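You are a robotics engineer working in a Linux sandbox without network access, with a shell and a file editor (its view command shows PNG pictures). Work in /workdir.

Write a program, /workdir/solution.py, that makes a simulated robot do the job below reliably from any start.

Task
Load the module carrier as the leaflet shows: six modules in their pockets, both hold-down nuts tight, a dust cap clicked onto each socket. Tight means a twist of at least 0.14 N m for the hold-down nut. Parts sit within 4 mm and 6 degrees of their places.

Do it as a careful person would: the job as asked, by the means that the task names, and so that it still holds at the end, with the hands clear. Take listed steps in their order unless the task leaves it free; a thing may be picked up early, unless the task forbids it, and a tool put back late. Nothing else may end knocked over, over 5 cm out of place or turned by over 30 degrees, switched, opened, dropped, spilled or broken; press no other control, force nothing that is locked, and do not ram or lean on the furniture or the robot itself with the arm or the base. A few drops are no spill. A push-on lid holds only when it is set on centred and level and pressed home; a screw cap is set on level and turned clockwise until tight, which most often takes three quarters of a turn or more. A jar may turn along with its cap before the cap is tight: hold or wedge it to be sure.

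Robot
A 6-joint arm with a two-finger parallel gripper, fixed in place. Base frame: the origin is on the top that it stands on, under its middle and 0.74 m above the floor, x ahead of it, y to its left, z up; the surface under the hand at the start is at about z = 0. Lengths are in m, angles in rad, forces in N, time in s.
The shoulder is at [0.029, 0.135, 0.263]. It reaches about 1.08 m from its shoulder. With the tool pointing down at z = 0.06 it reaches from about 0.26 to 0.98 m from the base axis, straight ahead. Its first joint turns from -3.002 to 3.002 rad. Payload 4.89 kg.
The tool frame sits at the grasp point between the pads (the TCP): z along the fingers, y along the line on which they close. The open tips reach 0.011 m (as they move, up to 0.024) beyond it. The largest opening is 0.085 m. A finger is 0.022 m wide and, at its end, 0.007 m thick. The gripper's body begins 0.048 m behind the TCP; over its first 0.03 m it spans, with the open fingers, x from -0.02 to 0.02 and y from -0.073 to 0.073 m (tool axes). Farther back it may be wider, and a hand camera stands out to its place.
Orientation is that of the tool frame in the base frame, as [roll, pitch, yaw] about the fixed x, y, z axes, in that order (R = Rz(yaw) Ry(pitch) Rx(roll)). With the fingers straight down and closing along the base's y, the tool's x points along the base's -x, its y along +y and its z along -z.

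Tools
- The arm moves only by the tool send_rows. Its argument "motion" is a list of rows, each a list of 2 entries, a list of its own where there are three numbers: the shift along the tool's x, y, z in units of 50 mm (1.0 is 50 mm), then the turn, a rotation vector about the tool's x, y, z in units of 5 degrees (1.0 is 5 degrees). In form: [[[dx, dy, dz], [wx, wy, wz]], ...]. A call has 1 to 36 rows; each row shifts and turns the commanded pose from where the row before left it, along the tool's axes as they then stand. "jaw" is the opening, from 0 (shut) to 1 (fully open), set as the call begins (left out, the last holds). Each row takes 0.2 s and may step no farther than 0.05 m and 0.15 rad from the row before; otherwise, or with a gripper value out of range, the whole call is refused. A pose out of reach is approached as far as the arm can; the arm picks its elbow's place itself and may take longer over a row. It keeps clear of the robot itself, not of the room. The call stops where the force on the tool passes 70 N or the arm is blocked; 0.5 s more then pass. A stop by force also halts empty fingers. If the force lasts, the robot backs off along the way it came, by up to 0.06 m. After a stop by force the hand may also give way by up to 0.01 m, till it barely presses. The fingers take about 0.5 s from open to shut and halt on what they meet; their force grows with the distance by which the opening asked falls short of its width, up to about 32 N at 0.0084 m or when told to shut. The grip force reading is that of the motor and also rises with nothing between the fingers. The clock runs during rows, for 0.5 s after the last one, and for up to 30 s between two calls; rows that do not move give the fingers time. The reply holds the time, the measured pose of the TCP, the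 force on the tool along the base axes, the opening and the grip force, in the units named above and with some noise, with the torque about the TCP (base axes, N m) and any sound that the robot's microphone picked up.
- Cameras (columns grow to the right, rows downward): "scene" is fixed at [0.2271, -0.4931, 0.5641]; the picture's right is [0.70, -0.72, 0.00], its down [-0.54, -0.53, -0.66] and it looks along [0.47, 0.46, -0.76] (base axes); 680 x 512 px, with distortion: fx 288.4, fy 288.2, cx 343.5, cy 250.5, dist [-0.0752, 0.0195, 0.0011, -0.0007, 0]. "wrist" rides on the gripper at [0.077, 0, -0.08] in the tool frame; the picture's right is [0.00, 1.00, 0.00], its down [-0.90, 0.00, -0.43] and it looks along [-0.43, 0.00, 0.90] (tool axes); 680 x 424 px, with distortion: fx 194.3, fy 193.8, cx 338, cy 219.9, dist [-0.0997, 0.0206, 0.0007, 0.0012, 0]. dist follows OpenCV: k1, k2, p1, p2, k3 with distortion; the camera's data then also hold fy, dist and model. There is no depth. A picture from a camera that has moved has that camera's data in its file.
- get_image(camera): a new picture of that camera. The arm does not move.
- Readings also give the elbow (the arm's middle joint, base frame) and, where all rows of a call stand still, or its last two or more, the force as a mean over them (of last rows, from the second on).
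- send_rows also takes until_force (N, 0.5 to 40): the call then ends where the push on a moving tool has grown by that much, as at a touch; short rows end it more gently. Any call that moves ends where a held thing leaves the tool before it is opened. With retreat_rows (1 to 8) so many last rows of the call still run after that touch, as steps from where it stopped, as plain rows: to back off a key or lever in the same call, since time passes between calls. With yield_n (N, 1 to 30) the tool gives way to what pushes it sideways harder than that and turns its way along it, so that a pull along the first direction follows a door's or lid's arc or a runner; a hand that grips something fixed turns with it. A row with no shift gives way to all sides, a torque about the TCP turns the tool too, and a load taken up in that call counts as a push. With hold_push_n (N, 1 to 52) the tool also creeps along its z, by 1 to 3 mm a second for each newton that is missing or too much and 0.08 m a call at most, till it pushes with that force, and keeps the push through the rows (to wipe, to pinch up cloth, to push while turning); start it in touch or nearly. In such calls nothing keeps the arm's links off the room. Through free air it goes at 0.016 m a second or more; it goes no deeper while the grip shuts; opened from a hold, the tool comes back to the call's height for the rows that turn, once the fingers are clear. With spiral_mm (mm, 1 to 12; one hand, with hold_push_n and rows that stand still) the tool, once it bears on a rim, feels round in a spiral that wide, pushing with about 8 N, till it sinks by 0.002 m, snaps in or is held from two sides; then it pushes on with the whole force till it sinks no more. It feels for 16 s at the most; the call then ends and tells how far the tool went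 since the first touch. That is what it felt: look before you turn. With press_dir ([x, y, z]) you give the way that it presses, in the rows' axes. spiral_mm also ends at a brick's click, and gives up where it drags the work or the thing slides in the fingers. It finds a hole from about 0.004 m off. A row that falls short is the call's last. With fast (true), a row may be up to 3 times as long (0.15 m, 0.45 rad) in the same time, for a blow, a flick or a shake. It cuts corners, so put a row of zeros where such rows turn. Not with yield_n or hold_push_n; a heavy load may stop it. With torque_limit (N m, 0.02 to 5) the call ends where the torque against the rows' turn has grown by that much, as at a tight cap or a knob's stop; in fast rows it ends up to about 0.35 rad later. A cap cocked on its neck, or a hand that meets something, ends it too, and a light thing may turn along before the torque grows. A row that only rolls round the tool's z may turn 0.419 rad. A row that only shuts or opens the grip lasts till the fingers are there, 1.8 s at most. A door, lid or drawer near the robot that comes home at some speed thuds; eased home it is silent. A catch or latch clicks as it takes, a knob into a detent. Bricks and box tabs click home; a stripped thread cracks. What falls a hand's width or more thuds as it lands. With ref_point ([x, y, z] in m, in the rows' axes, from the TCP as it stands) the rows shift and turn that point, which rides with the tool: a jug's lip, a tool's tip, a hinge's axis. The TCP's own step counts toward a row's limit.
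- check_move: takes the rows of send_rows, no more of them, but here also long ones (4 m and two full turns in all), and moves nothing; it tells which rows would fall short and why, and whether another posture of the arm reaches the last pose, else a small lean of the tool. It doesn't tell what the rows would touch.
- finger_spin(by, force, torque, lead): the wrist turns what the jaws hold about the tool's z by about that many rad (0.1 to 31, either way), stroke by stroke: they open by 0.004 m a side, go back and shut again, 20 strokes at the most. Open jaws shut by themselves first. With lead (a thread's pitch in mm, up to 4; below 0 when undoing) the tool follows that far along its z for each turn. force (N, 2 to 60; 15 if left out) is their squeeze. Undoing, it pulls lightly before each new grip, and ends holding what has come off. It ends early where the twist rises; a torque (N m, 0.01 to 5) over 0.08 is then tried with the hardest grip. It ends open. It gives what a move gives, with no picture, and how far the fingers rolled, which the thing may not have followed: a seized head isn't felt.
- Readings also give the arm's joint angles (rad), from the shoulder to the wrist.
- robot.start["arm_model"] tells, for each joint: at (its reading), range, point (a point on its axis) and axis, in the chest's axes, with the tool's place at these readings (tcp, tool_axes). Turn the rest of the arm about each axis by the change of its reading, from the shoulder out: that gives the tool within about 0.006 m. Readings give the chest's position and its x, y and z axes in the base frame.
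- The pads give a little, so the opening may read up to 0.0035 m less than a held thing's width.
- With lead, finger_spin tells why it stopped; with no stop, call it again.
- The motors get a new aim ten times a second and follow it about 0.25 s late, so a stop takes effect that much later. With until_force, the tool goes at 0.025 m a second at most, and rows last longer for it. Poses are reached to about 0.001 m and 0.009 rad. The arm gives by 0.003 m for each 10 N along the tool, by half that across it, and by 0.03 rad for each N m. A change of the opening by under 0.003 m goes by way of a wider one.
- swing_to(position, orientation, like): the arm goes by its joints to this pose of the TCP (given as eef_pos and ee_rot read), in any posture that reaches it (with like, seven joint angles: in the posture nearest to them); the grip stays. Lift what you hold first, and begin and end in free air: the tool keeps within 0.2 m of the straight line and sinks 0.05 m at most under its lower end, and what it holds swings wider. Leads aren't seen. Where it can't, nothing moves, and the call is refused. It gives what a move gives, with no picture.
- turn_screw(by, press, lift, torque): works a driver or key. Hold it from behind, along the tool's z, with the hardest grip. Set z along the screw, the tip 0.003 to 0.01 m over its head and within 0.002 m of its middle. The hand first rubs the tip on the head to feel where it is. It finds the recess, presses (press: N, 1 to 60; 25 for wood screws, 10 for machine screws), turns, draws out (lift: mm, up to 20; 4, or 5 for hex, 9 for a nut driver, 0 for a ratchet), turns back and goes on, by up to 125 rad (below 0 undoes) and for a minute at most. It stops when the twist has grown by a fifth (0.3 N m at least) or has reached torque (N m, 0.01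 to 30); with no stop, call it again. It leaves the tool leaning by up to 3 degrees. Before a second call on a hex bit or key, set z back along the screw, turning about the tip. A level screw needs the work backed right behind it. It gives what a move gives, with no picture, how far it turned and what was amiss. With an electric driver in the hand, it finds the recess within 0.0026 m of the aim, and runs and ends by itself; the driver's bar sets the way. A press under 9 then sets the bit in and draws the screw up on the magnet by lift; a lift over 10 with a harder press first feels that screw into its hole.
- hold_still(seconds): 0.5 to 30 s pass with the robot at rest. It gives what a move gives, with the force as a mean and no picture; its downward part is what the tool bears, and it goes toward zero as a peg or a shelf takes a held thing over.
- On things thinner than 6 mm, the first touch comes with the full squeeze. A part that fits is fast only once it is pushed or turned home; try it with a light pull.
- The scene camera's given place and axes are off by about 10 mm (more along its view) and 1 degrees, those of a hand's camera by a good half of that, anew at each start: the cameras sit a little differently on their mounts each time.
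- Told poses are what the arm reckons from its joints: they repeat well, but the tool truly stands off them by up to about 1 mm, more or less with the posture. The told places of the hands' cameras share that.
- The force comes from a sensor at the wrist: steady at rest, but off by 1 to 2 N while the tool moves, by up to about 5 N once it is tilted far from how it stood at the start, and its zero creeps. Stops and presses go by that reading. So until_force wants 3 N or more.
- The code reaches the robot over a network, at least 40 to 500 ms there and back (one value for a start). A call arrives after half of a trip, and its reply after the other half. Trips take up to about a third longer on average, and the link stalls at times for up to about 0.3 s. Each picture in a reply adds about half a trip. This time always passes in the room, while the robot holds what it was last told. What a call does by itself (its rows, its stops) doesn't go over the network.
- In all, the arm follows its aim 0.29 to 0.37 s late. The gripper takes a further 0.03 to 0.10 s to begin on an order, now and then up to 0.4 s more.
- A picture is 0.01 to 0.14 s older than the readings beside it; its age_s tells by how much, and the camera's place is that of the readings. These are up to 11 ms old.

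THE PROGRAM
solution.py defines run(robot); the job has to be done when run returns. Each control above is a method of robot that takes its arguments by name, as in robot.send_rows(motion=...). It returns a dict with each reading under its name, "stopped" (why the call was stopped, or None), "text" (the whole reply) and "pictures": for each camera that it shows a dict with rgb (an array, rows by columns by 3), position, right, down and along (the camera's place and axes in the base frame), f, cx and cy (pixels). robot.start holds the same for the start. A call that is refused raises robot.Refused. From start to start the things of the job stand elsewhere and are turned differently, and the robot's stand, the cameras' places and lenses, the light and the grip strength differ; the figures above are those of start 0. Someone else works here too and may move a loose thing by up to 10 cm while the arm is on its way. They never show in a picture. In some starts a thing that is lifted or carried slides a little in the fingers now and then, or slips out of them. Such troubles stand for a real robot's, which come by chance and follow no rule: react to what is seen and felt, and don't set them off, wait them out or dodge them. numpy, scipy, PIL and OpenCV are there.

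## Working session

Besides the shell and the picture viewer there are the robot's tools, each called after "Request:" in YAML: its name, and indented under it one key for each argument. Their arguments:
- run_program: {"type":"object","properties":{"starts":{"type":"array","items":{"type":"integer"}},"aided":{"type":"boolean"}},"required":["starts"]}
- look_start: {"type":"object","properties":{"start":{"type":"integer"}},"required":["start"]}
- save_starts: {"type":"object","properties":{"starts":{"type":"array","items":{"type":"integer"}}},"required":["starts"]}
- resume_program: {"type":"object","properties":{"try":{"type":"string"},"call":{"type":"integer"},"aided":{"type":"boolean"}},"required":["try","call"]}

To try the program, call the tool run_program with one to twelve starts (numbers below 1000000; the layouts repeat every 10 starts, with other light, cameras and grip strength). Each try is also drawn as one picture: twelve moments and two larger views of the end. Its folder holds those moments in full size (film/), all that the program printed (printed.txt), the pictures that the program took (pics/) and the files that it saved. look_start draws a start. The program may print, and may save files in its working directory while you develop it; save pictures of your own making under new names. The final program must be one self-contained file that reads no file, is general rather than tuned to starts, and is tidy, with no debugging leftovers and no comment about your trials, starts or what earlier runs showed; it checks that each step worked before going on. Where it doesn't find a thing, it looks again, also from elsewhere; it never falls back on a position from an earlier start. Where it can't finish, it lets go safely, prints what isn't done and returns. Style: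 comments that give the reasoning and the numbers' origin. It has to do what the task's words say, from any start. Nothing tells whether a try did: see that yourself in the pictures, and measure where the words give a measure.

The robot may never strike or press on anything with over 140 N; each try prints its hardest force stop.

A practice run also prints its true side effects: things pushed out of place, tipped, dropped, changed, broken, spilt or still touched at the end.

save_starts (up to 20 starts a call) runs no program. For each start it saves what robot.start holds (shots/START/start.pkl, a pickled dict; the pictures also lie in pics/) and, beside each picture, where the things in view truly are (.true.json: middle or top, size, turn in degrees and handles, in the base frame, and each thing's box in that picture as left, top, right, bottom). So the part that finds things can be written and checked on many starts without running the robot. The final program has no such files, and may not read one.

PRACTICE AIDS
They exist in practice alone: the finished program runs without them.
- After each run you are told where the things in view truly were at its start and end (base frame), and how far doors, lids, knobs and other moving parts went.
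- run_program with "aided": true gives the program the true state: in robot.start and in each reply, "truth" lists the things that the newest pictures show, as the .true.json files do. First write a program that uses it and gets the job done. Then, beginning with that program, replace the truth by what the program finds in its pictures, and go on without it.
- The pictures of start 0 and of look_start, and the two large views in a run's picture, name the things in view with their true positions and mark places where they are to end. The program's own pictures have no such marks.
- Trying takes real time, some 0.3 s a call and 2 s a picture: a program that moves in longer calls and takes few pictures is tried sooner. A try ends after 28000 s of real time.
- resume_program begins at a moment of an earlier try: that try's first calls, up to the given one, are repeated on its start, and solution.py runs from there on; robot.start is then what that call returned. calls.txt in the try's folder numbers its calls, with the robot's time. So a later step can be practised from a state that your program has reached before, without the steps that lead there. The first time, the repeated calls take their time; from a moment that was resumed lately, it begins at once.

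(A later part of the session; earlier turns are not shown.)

View /tmp/g2.png

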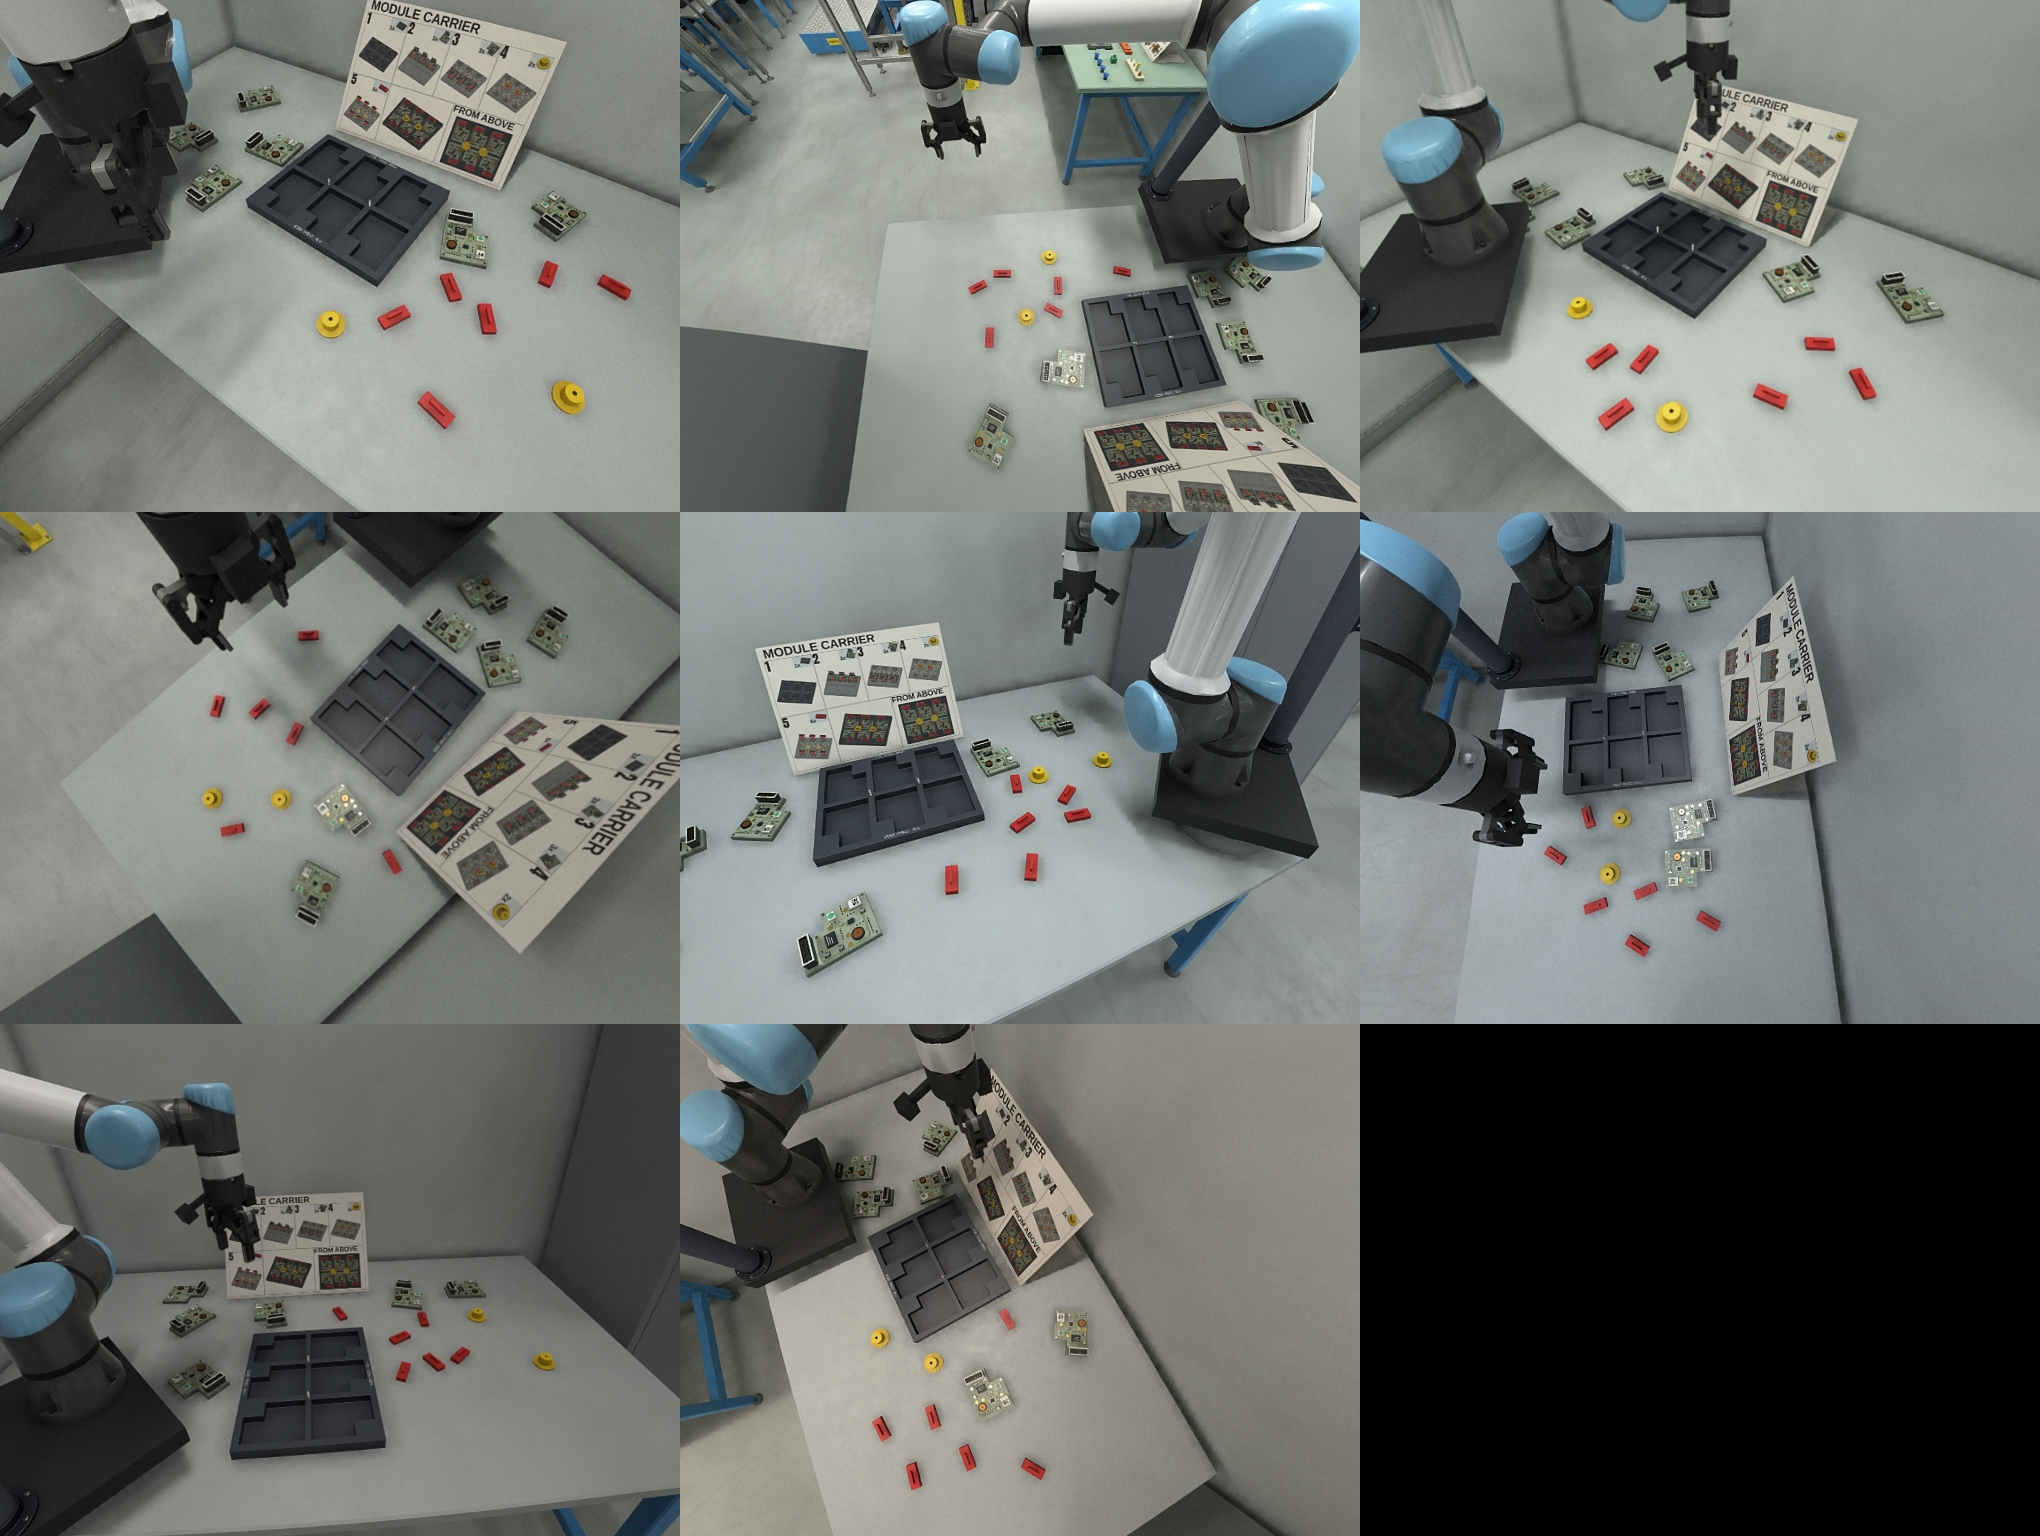

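View /tmp/g3.png

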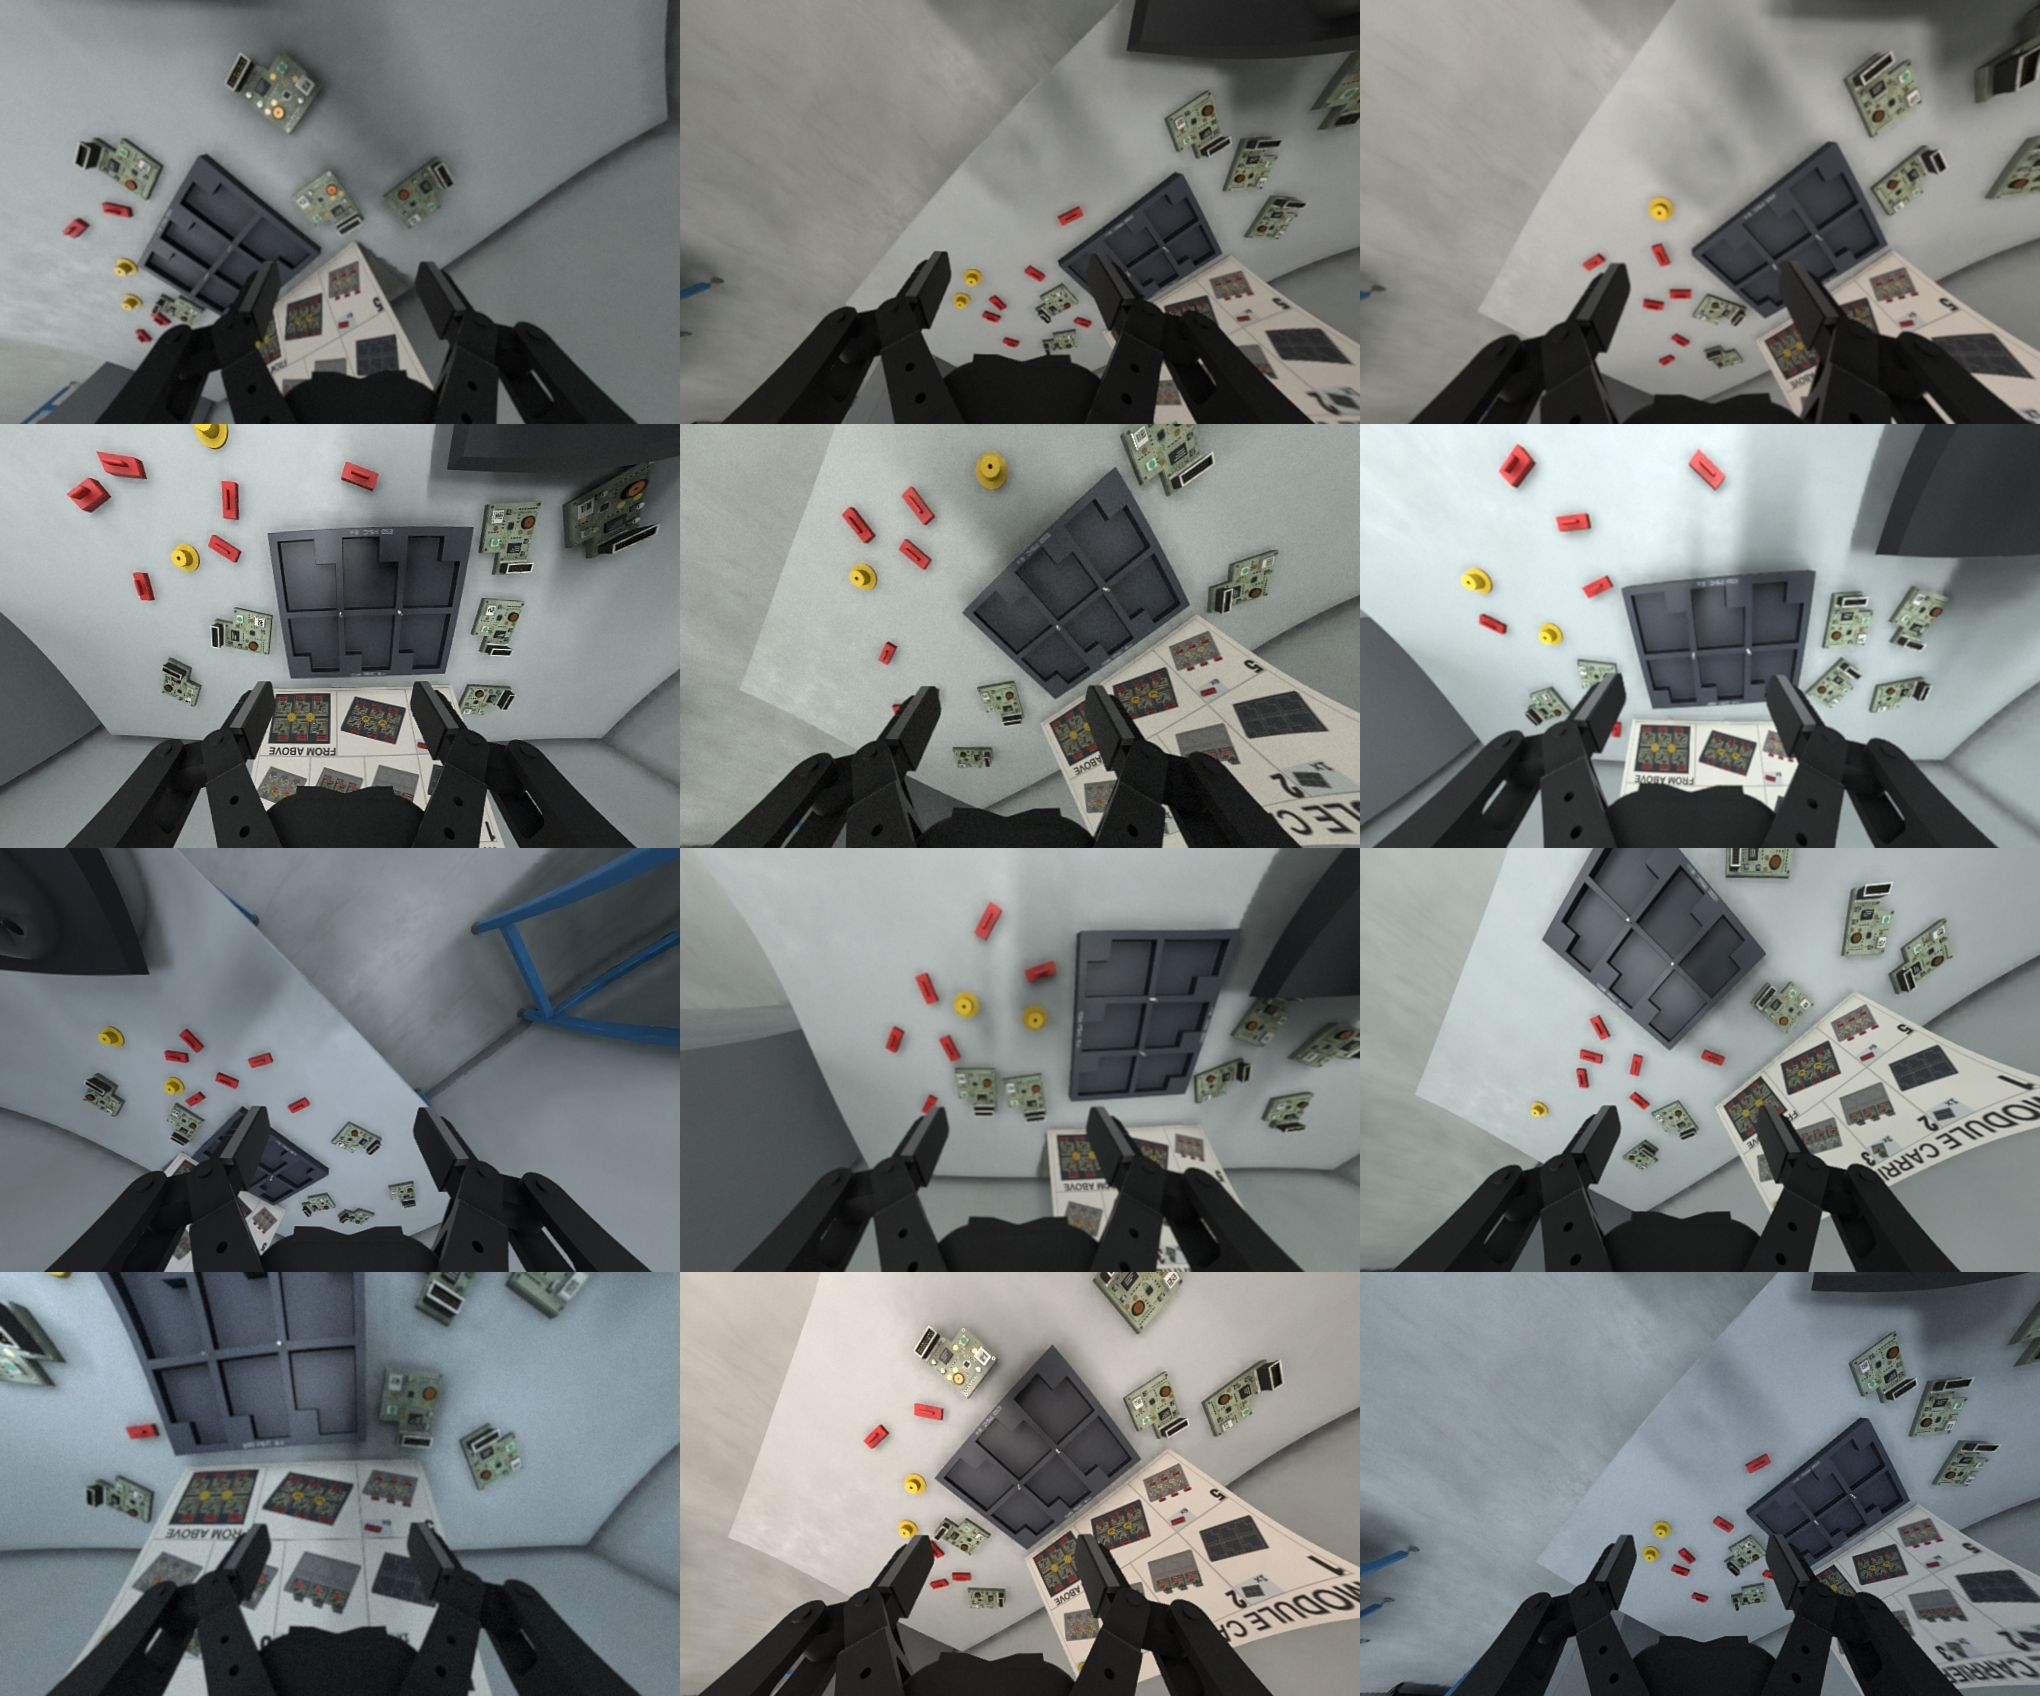

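View /tmp/z.png

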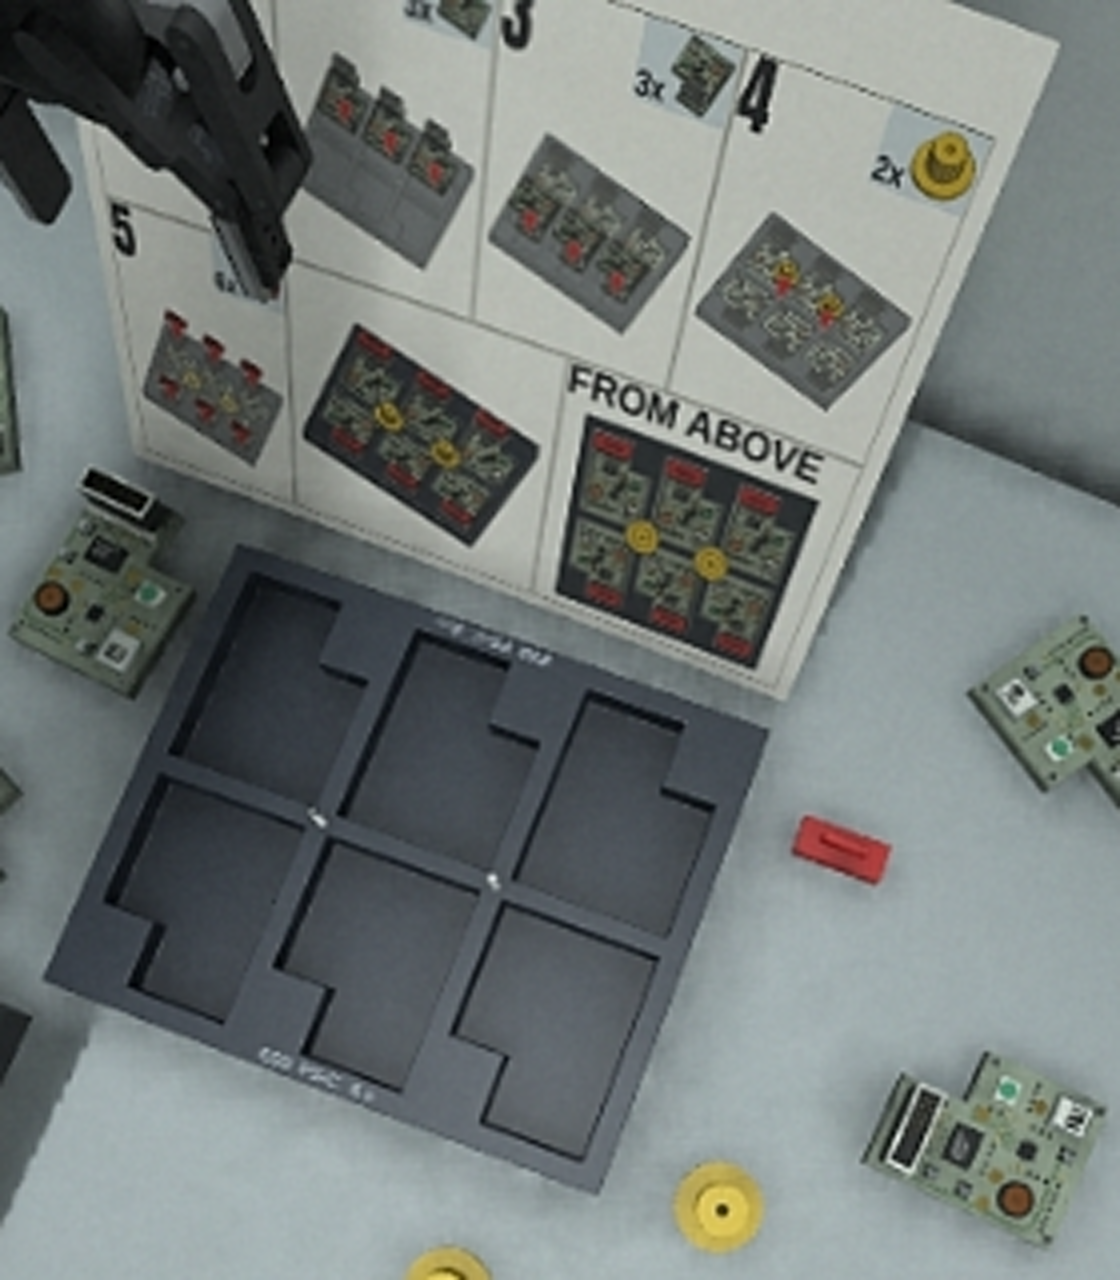

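```bash
mkdir -p /workdir/dev; cd /workdir; cat > dev/xlib.py <<'EOF'
import numpy as np, pickle, time
from scipy.spatial.transform import Rotation as Rot
def pose_of(r):
    return np.array(r['eef_pos'],float), Rot.from_euler('xyz',r['ee_rot']).as_matrix()
def down(yaw):
    # tool x (camera side) points along heading yaw
    c,s=np.cos(yaw),np.sin(yaw)
    return np.array([[c,s,0],[s,-c,0],[0,0,-1.]])
class X:
    def __init__(s,robot):
        s.r=robot; s.last=robot.start; s.p,s.R=pose_of(robot.start); s.shots=[]
    def rows(s,p,R,step=0.045,ang=0.14):
        rv=Rot.from_matrix(s.R.T@R).as_rotvec()
        n=int(max(1,np.ceil(np.linalg.norm(p-s.p)/step),np.ceil(np.linalg.norm(rv)/ang)))
        rows=[];Rc=s.R.copy()
        for i in range(n):
            rows.append([(Rc.T@(p-s.p)/n/0.05).tolist(),(rv/n/np.radians(5)).tolist()])
            Rc=Rc@Rot.from_rotvec(rv/n).as_matrix()
        return rows
    def go(s,p,R=None,step=0.045,ang=0.14,quiet=False,still=0,**kw):
        p=np.array(p,float)
        if R is None: R=s.R
        rows=s.rows(p,R,step,ang)+[[[0,0,0],[0,0,0]]]*still
        for i in range(0,len(rows),36):
            r=s.r.send_rows(motion=rows[i:i+36],**kw)
            if r['stopped']: break
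        s.last=r; pm,Rm=pose_of(r)
        if not quiet: print('go',p.round(4),'err mm',((pm-p)*1e3).round(1),'deg',np.degrees(Rot.from_matrix(R.T@Rm).as_rotvec()).round(2),'F',r['ft_force'],'T',r['wrist_torque'],'op',r['opening'],r['finger_force'],'stop',r['stopped'],'pics',list(r.get('pictures',{})),'t',r['clock'])
        if r['stopped'] or np.linalg.norm(pm-p)>0.004: s.p,s.R=pm,Rm
        else: s.p,s.R=p,R
        return r
    def shot(s,name,cam='wrist'):
        r=s.r.get_image(camera=cam)
        d=dict(r['pictures'][cam]); d['name']=name; d['reply']={k:v for k,v in r.items() if k!='pictures'}; d['tool']={k:v for k,v in s.last.items() if k!='pictures'}
        s.shots.append(d); return d
    def save(s,fn='shots.pkl'): pickle.dump(s.shots,open(fn,'wb'))
    def look(s,name,target,dist,yaw,lean=0.):
        # camera axis through target; lean=0 keeps the tool vertical, lean=-25.5deg makes the camera vertical
        R=down(yaw)@Rot.from_rotvec([0,lean,0]).as_matrix()
        al=R@np.array([-0.43,0,0.903]); c=np.array(target)-dist*al
        p=c-R@np.array([0.077,0,-0.08])
        s.go(p,R); return s.shot(name)
EOF
cat > dev/e1.py <<'EOF'
def run(robot):
    x=X(robot)
    print(robot.start.keys())
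    T=robot.start['truth']; print(T if not isinstance(T,dict) else T.keys())
    r=x.go(x.p+[0,0,0.01]); print(r['text']); print(r.keys())
    d=x.shot('a'); print(d['reply'])
    D=np.radians
    m=[0.442,0.191,0.012]
    for k,y in enumerate([180,125,215,260]):
        x.look('mod%d'%k,m,0.14,D(y))
    x.look('modv',m,0.16,D(180),D(25.5))
    x.go([0.42,0.1,0.2],down(D(180)))
    c=[0.553,-0.035,0.02]
    for k,y in enumerate([225,180,135]):
        x.look('car%d'%k,c,0.26,D(y))
    # leaflet
    x.go([0.5,-0.05,0.2],down(D(225)))
    x.go([0.6,0.02,0.2],down(D(225))@Rot.from_rotvec([0,D(-25),0]).as_matrix()); x.shot('leaf')
    x.go([0.5,-0.1,0.2],down(D(180)))
    for k,y in enumerate([180,135,257]):
        x.look('cap%d'%k,[0.444,-0.241,0.015],0.13,D(y))
    for k,y in enumerate([225,135]):
        x.look('nut%d'%k,[0.593,-0.301,0.015],0.13,D(y))
    x.go([0.5,-0.28,0.1],down(D(180)),jaw=0)
    x.shot('closed')
    x.go([0.53,-0.28,0.04])
    r=x.go([0.53,-0.28,0.01],until_force=5,step=0.003); print(r['text'])
    x.shot('touch')
    r=x.go(x.p+[0,0,0.05]); 
    print(robot.check_move(motion=x.rows(np.array([0.97,-0.4,0.03]),x.R,step=0.2)))
    x.save()
EOF
cat dev/xlib.py dev/e1.py > solution.py
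```

```text
(no output)
```

Request:
run_program:
  starts: [0]
  aided: true

```text
start 0: the program ran to its end; ended at 46 s after 40 calls; force stops 0; side effects: none; picture: runs/002_start0/film.png
truly, at the start (base frame, m): module carrier middle [0.553, -0.035, 0.02], turned -45.0 degrees; tested control module middle [0.354, -0.177, 0.015], turned 138.0 degrees; tested control module middle [0.248, 0.114, 0.015], turned 141.0 degrees; tested control module middle [0.442, 0.191, 0.015], turned -55.0 degrees; tested control module middle [0.417, 0.359, 0.015], turned 41.0 degrees; tested control module middle [0.726, -0.211, 0.015], turned 138.0 degrees; tested control module middle [0.976, -0.17, 0.015], turned -2.0 degrees; dust cap middle [0.878, -0.235, 0.011], turned -91.0 degrees; dust cap middle [0.777, -0.292, 0.011], turned -152.0 degrees; dust cap middle [0.911, -0.307, 0.011], turned -70.0 degrees; dust cap middle [0.444, -0.241, 0.011], turned 77.0 degrees; dust cap middle [0.865, -0.391, 0.011], turned 5.0 degrees; dust cap middle [0.487, -0.36, 0.011], turned -56.0 degrees; hold-down nut middle [0.593, -0.301, 0.011], turned -146.0 degrees; hold-down nut middle [0.713, -0.349, 0.011], turned 70.0 degrees; leaflet middle [0.728, 0.16, 0.133], turned -45.0 degrees
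truly, at the end (base frame, m): module carrier middle [0.553, -0.035, 0.02], turned -45.0 degrees; tested control module middle [0.354, -0.177, 0.015], turned 138.0 degrees; tested control module middle [0.248, 0.114, 0.015], turned 141.0 degrees; tested control module middle [0.442, 0.191, 0.015], turned -55.0 degrees; tested control module middle [0.417, 0.359, 0.015], turned 41.0 degrees; tested control module middle [0.726, -0.211, 0.015], turned 138.0 degrees; tested control module middle [0.976, -0.17, 0.015], turned -2.0 degrees; dust cap middle [0.878, -0.235, 0.011], turned -91.0 degrees; dust cap middle [0.777, -0.292, 0.011], turned -152.0 degrees; dust cap middle [0.911, -0.307, 0.011], turned -70.0 degrees; dust cap middle [0.444, -0.241, 0.011], turned 77.0 degrees; dust cap middle [0.865, -0.391, 0.011], turned 5.0 degrees; dust cap middle [0.487, -0.36, 0.011], turned -56.0 degrees; hold-down nut middle [0.593, -0.301, 0.011], turned -146.0 degrees; hold-down nut middle [0.713, -0.349, 0.011], turned 70.0 degrees
: row 3 (row 3: joint 3 at its end (1 is at the shoulder); short by 0.068 m and 0.0 rad; no clear posture reaches the last pose from here)', 'would fall short': 'row 3 (row 3: joint 3 at its end (1 is at the shoulder); short by 0.068 m and 0.0 rad; no clear posture reaches the last pose from here)', 'truth': [{'name': 'module carrier', 'centre': [0.553, -0.035, 0.02], 'size': [0.324, 0.272, 0.039], 'yaw': -45.0, 'tilt': 0, 'foot_top_z': [0.0, 0.039]}, {'name': 'tested control module', 'centre': [0.354, -0.177, 0.015], 'size': [0.086, 0.112, 0.03], 'yaw': 138.0, 'tilt': 0, 'foot_top_z': [0.0, 0.03]}, {'name': 'tested control module', 'centre': [0.248, 0.114, 0.015], 'size': [0.086, 0.112, 0.03], 'yaw': 141.0, 'tilt': 0, 'foot_top_z': [0.0, 0.03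]}, {'name': 'tested control module', 'centre': [0.442, 0.191, 0.015], 'size': [0.086, 0.112, 0.03], 'yaw': -55.0, 'tilt': 0, 'foot_top_z': [0.0, 0.03]}, {'name': 'tested control module', 'centre': [0.417, 0.359, 0.015], 'size': [0.086, 0.112, 0.03], 'yaw': 41.0, 'tilt': 0, 'foot_top_z': [0.0, 0.03]}, {'name': 'tested control module', 'centre': [0.726, -0.211, 0.015], 'size': [0.086, 0.112, 0.03], 'yaw': 138.0, 'tilt': 0, 'foot_top_z': [0.0, 0.03]}, {'name': 'tested control module', 'centre': [0.976, -0.17, 0.015], 'size': [0.086, 0.112, 0.03], 'yaw': -2.0, 'tilt': 0, 'foot_top_z': [0.0, 0.03]}, {'name': 'dust cap', 'centre': [0.878, -0.235, 0.011], 'size': [0.052, 0.022, 0.021], 'yaw': -91.0, 'tilt': 0, 'foot_top_z': [0.0, 0.021]}, {'name': 'dust cap', 'centre': [0.777, -0.292, 0.011], 'size': [0.052, 0.022, 0.021], 'yaw': -152.0, 'tilt': 0, 'foot_top_z': [0.0, 0.021]}, {'name': 'dust cap', 'centre': [0.911, -0.307, 0.011], 'size': [0.052, 0.022, 0.021], 'yaw': -70.0, 'tilt': 0, 'foot_top_z': [0.0, 0.021]}, {'name': 'dust cap', 'centre': [0.444, -0.241, 0.011], 'size': [0.052, 0.022, 0.021], 'yaw': 77.0, 'tilt': 0, 'foot_top_z': [0.0, 0.021]}, {'name': 'dust cap', 'centre': [0.865, -0.391, 0.011], 'size': [0.052, 0.022, 0.021], 'yaw': 5.0, 'tilt': 0, 'foot_top_z': [0.0, 0.021]}, {'name': 'dust cap', 'centre': [0.487, -0.36, 0.011], 'size': [0.052, 0.022, 0.021], 'yaw': -56.0, 'tilt': 0, 'foot_top_z': [0.0, 0.021]}, {'name': 'hold-down nut', 'centre': [0.593, -0.301, 0.011], 'size': [0.048, 0.048, 0.022], 'yaw': -146.0, 'tilt': 0, 'foot_top_z': [0.0, 0.022]}, {'name': 'hold-down nut', 'centre': [0.713, -0.349, 0.011], 'size': [0.048, 0.048, 0.022], 'yaw': 70.0, 'tilt': 0, 'foot_top_z': [0.0, 0.022]}], 'pictures': {}}
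```

```bash
cd /workdir; ls runs/002_start0 runs/002_start0/pics; cut -c1-420 runs/002_start0/printed.txt | grep -v "^\[{" | head -70; head -5 runs/002_start0/calls.txt | cut -c1-300; python3 -c "
import pickle, numpy as np, cv2
S=pickle.load(open('runs/002_start0/shots.pkl','rb'))
D={s['name']:s for s in S}
def g(names,fn,n=2,box=(190,60,490,340),f=3):
    ims=[cv2.resize(D[k]['rgb'][box[1]:box[3],box[0]:box[2]],None,fx=f,fy=f,interpolation=cv2.INTER_CUBIC) for k in names]
    cv2.imwrite(fn,np.vstack([np.hstack(ims[i:i+n]) for i in range(0,len(ims),n)])[...,::-1])
g(['mod0','mod1','mod2','modv'],'/tmp/a.png',box=(230,110,450,310))
g(['cap0','cap1','cap2','nut0','nut1','touch'],'/tmp/b.png',n=3,box=(278,165,398,275),f=4)
"
```

```text
runs/002_start0:
calls.txt
film
film.png
pics
printed.txt
shots.pkl
solution.py

runs/002_start0/pics:
000_scene.json
000_scene.png
000_wrist.json
000_wrist.png
002_wrist.json
002_wrist.png
004_wrist.json
004_wrist.png
006_wrist.json
006_wrist.png
009_wrist.json
009_wrist.png
011_wrist.json
011_wrist.png
014_wrist.json
014_wrist.png
017_wrist.json
017_wrist.png
020_wrist.json
020_wrist.png
022_wrist.json
022_wrist.png
026_wrist.json
026_wrist.png
030_wrist.json
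030_wrist.png
032_wrist.json
032_wrist.png
035_wrist.json
035_wrist.png
037_wrist.json
037_wrist.png
039_wrist.json
039_wrist.png
042_wrist.json
042_wrist.png
045_wrist.json
045_wrist.png
dict_keys(['stopped', 'text', 'clock', 'eef_pos', 'ee_rot', 'ft_force', 'wrist_torque', 'opening', 'finger_force', 'joint angles', 'elbow', 'chest position', 'chest axes', 'truth', 'pictures', 'arm_model'])
go [0.3885 0.2126 0.2638] err mm [0.3 0.1 0.2] deg [0. 0. 0.] F [-0.2, 0.2, -0.3] T [-0.04, -0.02, -0.01] op 0.0852 0.1 stop None pics [] t 0.9
clock: 0.9
eef_pos: [0.3888, 0.2127, 0.264]
ee_rot: [-3.142, 0.0, 3.141]
ft_force: [-0.2, 0.2, -0.3]
wrist_torque: [-0.04, -0.02, -0.01]
opening: 0.0852
finger_force: 0.1
joint angles: [0.225, -0.199, 0.0, 2.229, 2.032, 1.571, 0.225]
elbow: [-0.0229, -0.012, 0.6801]
joints allow a turn about the tool's z of: [2.793, -3.142]
chest position: [0.0, -0.0, 0.263]
chest axes: [[1.0, 0.0, 0.0], [0.0, 1.0, 0.0], [0.0, 0.0, 1.0]]
dict_keys(['stopped', 'text', 'clock', 'eef_pos', 'ee_rot', 'ft_force', 'wrist_torque', 'opening', 'finger_force', 'joint angles', 'elbow', "joints allow a turn about the tool's z of", 'chest position', 'chest axes', 'truth', 'pictures'])
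{'stopped': None, 'text': 'taken', 'taken': '', 'truth': [{'name': 'module carrier', 'centre': [0.553, -0.035, 0.02], 'size': [0.324, 0.272, 0.039], 'yaw': -45.0, 'tilt': 0, 'foot_top_z': [0.0, 0.039]}, {'name': 'tested control module', 'centre': [0.354, -0.177, 0.015], 'size': [0.086, 0.112, 0.03], 'yaw': 138.0, 'tilt': 0, 'foot_top_z': [0.0, 0.03]}, {'name': 'tested control module', 'centre': [0.248, 0.114, 0.015],
go [0.4588 0.191  0.0584] err mm [0.6 0.1 0.5] deg [ 0.03  0.23 -0.03] F [-0.4, 0.4, 0.2] T [-0.05, -0.05, 0.0] op 0.0852 0.0 stop None pics [] t 2.7
go [0.4516 0.1772 0.0584] err mm [ 0.6 -0.1 -0.3] deg [-0.09  0.11  0.15] F [0.3, -0.1, -0.5] T [0.01, 0.07, 0.0] op 0.0852 0.1 stop None pics [] t 4.9
go [0.4558 0.2006 0.0584] err mm [ 0.2 -0.1  0.1] deg [-0.02  0.11  0.02] F [0.4, -0.1, -0.2] T [0.0, 0.06, -0.02] op 0.0852 0.0 stop None pics [] t 8.1
go [0.4449 0.2075 0.0584] err mm [ 0.1 -0.1 -0.3] deg [-0.03  0.   -0.02] F [0.3, 0.0, 0.2] T [-0.03, 0.05, -0.02] op 0.0852 0.1 stop None pics [] t 10.2
go [0.4772 0.191  0.0667] err mm [ 0.1 -0.1 -0.4] deg [-0.17 -0.   -0.08] F [-0.3, -0.2, 0.3] T [0.08, -0.04, -0.06] op 0.0852 0.0 stop None pics [] t 13.2
go [0.42 0.1  0.2 ] err mm [ 0.7  0.1 -0.7] deg [-0.21 -0.23 -0.02] F [0.0, 0.5, 0.1] T [-0.07, 0.02, 0.0] op 0.0852 0.1 stop None pics [] t 14.7
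go [ 0.5284 -0.0596  0.1748] err mm [ 0.6 -0.3 -0.5] deg [-0.09 -0.17 -0.07] F [-0.5, 0.1, 0.0] T [-0.04, -0.05, -0.01] op 0.0852 0.1 stop None pics [] t 16.6
go [ 0.5182 -0.035   0.1748] err mm [ 0.5 -0.  -0.7] deg [-0.03 -0.11  0.03] F [-0.2, 0.2, -0.2] T [-0.02, -0.02, -0.01] op 0.0852 0.2 stop None pics [] t 18.6
go [ 0.5284 -0.0104  0.1748] err mm [ 0.9  0.5 -0.7] deg [ 0.21 -0.11 -0.1 ] F [0.0, -0.2, -0.3] T [0.01, 0.0, 0.0] op 0.0852 0.0 stop None pics [] t 20.6
go [ 0.5  -0.05  0.2 ] err mm [ 0.8 -0.5 -0.2] deg [ 0.09 -0.11  0.1 ] F [-0.2, -0.1, -0.4] T [0.0, 0.01, -0.03] op 0.0852 0.1 stop None pics [] t 23.8
go [0.6  0.02 0.2 ] err mm [ 1.4 -0.2 -0.8] deg [-0.11  0.42 -0.17] F [0.7, -0.4, -0.1] T [0.04, 0.03, 0.07] op 0.0852 0.0 stop None pics [] t 25.2
go [ 0.5 -0.1  0.2] err mm [ 1.2  0.5 -0.5] deg [-0.09 -0.29 -0.21] F [0.0, 0.5, 0.0] T [-0.08, 0.03, -0.01] op 0.0852 0.1 stop None pics [] t 27.4
go [ 0.4651 -0.241   0.0524] err mm [ 1.1  0.  -0.8] deg [-0.21 -0.17 -0.32] F [-0.1, 0.0, 0.0] T [0.0, 0.0, 0.01] op 0.0852 0.0 stop None pics [] t 29.1
go [ 0.4589 -0.2559  0.0524] err mm [ 1.3  0.  -1.1] deg [-0.09 -0.23 -0.1 ] F [-0.6, 0.2, -0.2] T [-0.02, -0.05, -0.02] op 0.0852 0.0 stop None pics [] t 31.1
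go [ 0.4487 -0.2204  0.0524] err mm [ 0.9  0.1 -0.7] deg [ 0.09 -0.   -0.21] F [-0.2, -0.4, 0.0] T [0.05, -0.01, -0.01] op 0.0852 0.0 stop None pics [] t 35.1
go [ 0.6079 -0.2861  0.0524] err mm [ 1.7 -0.1 -1.2] deg [-0.09 -0.06 -0.01] F [-0.2, 0.1, -0.1] T [-0.02, -0.04, 0.0] op 0.0852 0.0 stop None pics [] t 36.7
go [ 0.6079 -0.3159  0.0524] err mm [ 0.7 -0.3 -0.4] deg [-0.03 -0.11  0.13] F [0.0, 0.2, 0.1] T [-0.04, 0.02, 0.0] op 0.0852 0.1 stop None pics [] t 39.8
go [ 0.5  -0.28  0.1 ] err mm [ 1.1 -0.6 -0.6] deg [-0.09 -0.    0.21] F [-0.1, 0.3, -0.1] T [-0.04, 0.01, 0.01] op 0.0 25.5 stop None pics [] t 41.8
go [ 0.53 -0.28  0.04] err mm [ 1.2 -0.2 -0.7] deg [-0.21  0.17  0.32] F [-0.4, 0.5, -0.3] T [-0.08, -0.06, -0.01] op 0.0 25.4 stop None pics [] t 43.0
go [ 0.53 -0.28  0.01] err mm [ 0.9 -0.6 13.7] deg [-0.21  0.11  0.32] F [0.1, -0.2, 0.8] T [0.0, -0.02, 0.0] op 0.0 25.8 stop stopped in row 8: the force on the tool changed by as much as was asked; the commanded pose now lies on the row's line, as far along as the tool got pics [] t 45.0
clock: 45.0
eef_pos: [0.5309, -0.2806, 0.0237]
ee_rot: [3.138, -0.002, 3.136]
ft_force: [0.1, -0.2, 0.8]
wrist_torque: [0.0, -0.02, 0.0]
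opening: 0.0
finger_force: 25.8
joint angles: [-0.784, 0.614, 0.0, 2.03, 2.639, 1.571, -0.78]
elbow: [0.238, -0.1679, 0.61]
joints allow a turn about the tool's z of: [3.84, -2.269]
chest position: [0.0, -0.0, 0.263]
chest axes: [[1.0, 0.0, 0.0], [0.0, 1.0, 0.0], [0.0, 0.0, 1.0]]
stopped in row 8: the force on the tool changed by as much as was asked; the commanded pose now lies on the row's line, as far along as the tool got
go [ 0.5309 -0.2806  0.0737] err mm [ 0.   0.4 -0.6] deg [ 0.23 -0.11 -0.53] F [-0.6, 0.0, 0.1] T [0.0, -0.07, 0.0] op 0.0 25.9 stop None pics [] t 46.2
{'stopped': None, 'text': 'would fall short: row 3 (row 3: joint 3 at its end (1 is at the shoulder); short by 0.068 m and 0.0 rad; no clear posture reaches the last pose from here)', 'would fall short': 'row 3 (row 3: joint 3 at its end (1 is at the shoulder); short by 0.068 m and 0.0 rad; no clear posture reaches the last pose from here)', 'truth': [{'name': 'module carrier', 'centre': [0.553, -0.035, 0.02], 'size'
1 0.9 s send_rows
2 1.0 s get_image
3 2.7 s send_rows
4 2.8 s get_image
5 4.9 s send_rows
```

View /tmp/a.png

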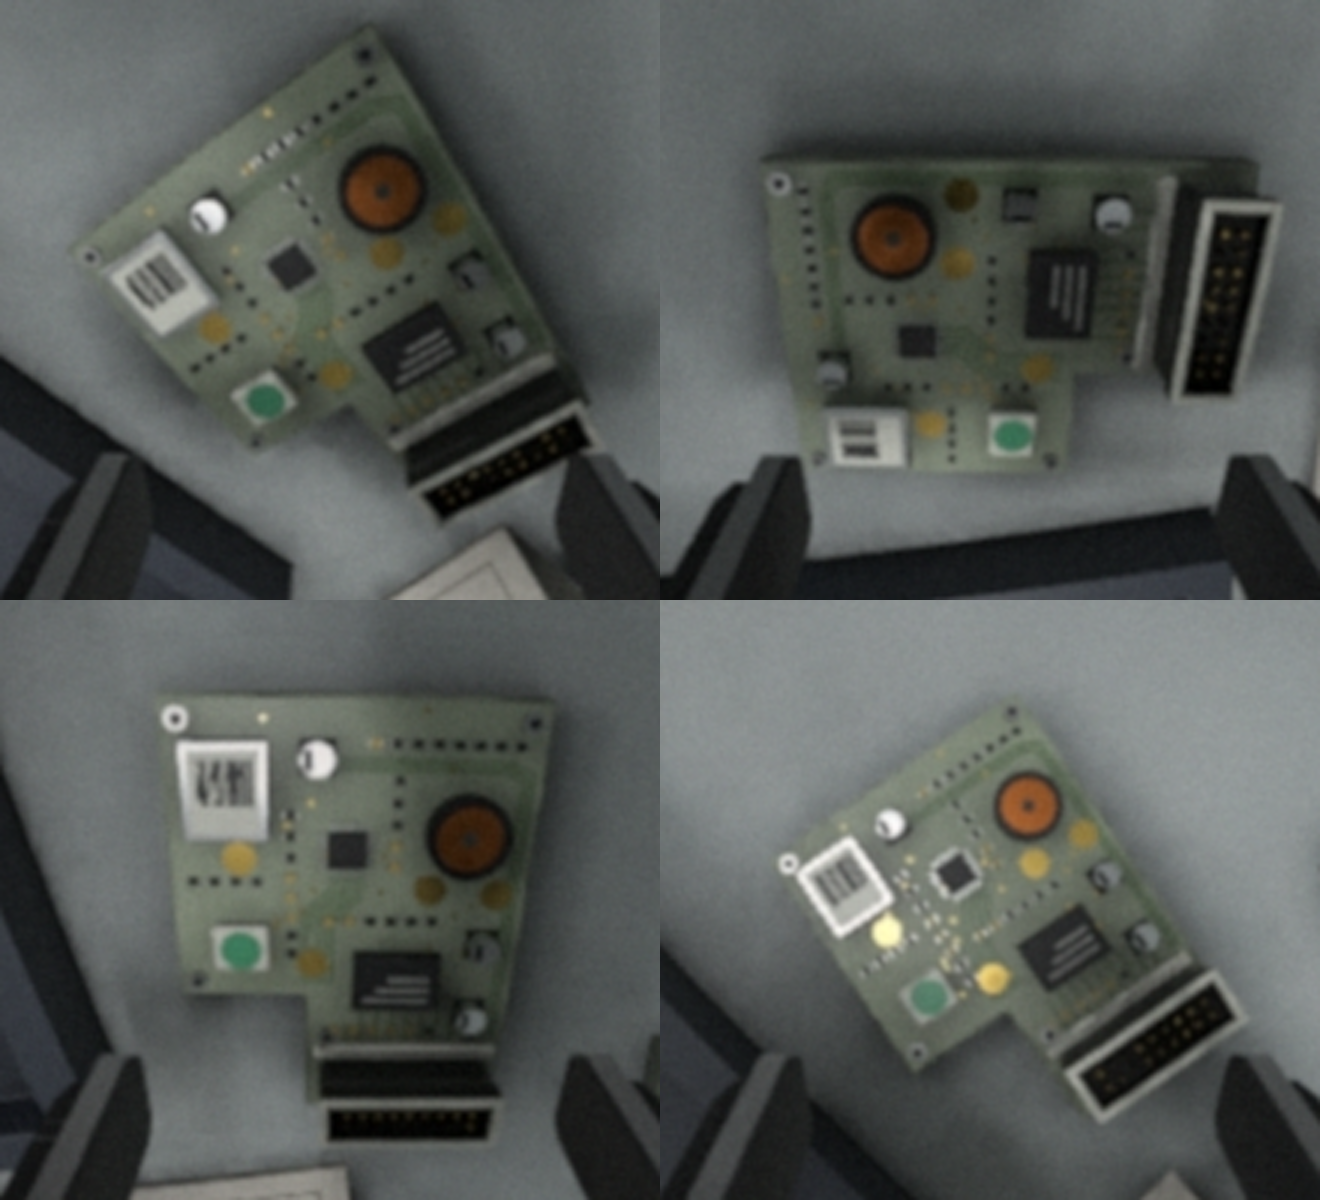

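View /tmp/b.png

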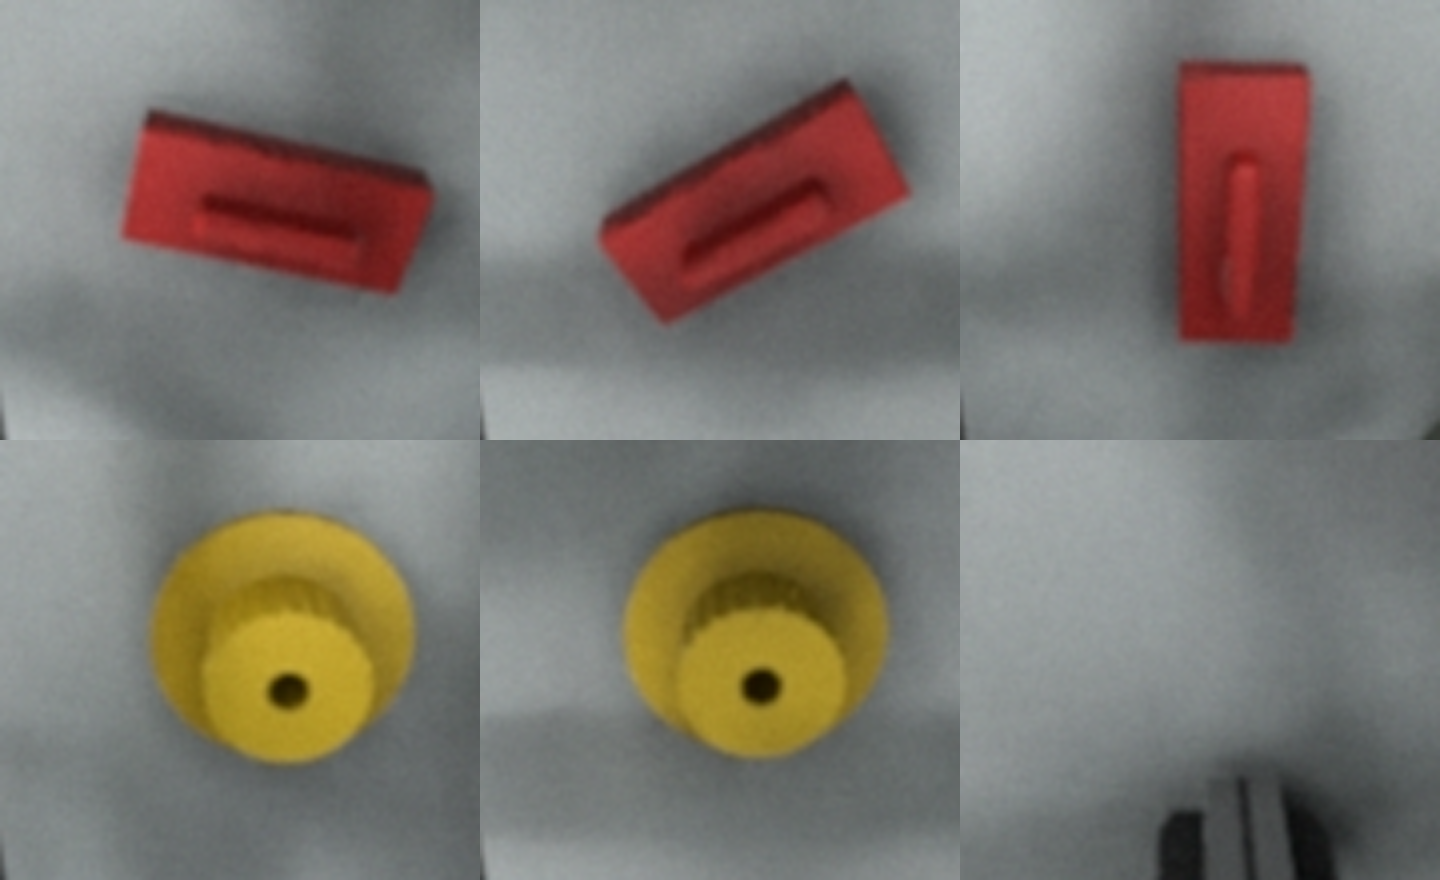

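```bash
cd /workdir; python3 -c "
import pickle, numpy as np, cv2
S=pickle.load(open('runs/002_start0/shots.pkl','rb'))
D={s['name']:s for s in S}
a=cv2.resize(D['car0']['rgb'][80:330,170:510],None,fx=3,fy=3,interpolation=cv2.INTER_CUBIC)
b=cv2.resize(D['leaf']['rgb'][::-1,::-1][60:424,90:590],None,fx=2.04,fy=2.04,interpolation=cv2.INTER_CUBIC)
cv2.imwrite('/tmp/a.png',np.vstack([a,b])[...,::-1])
"
```

```text
(no output)
```

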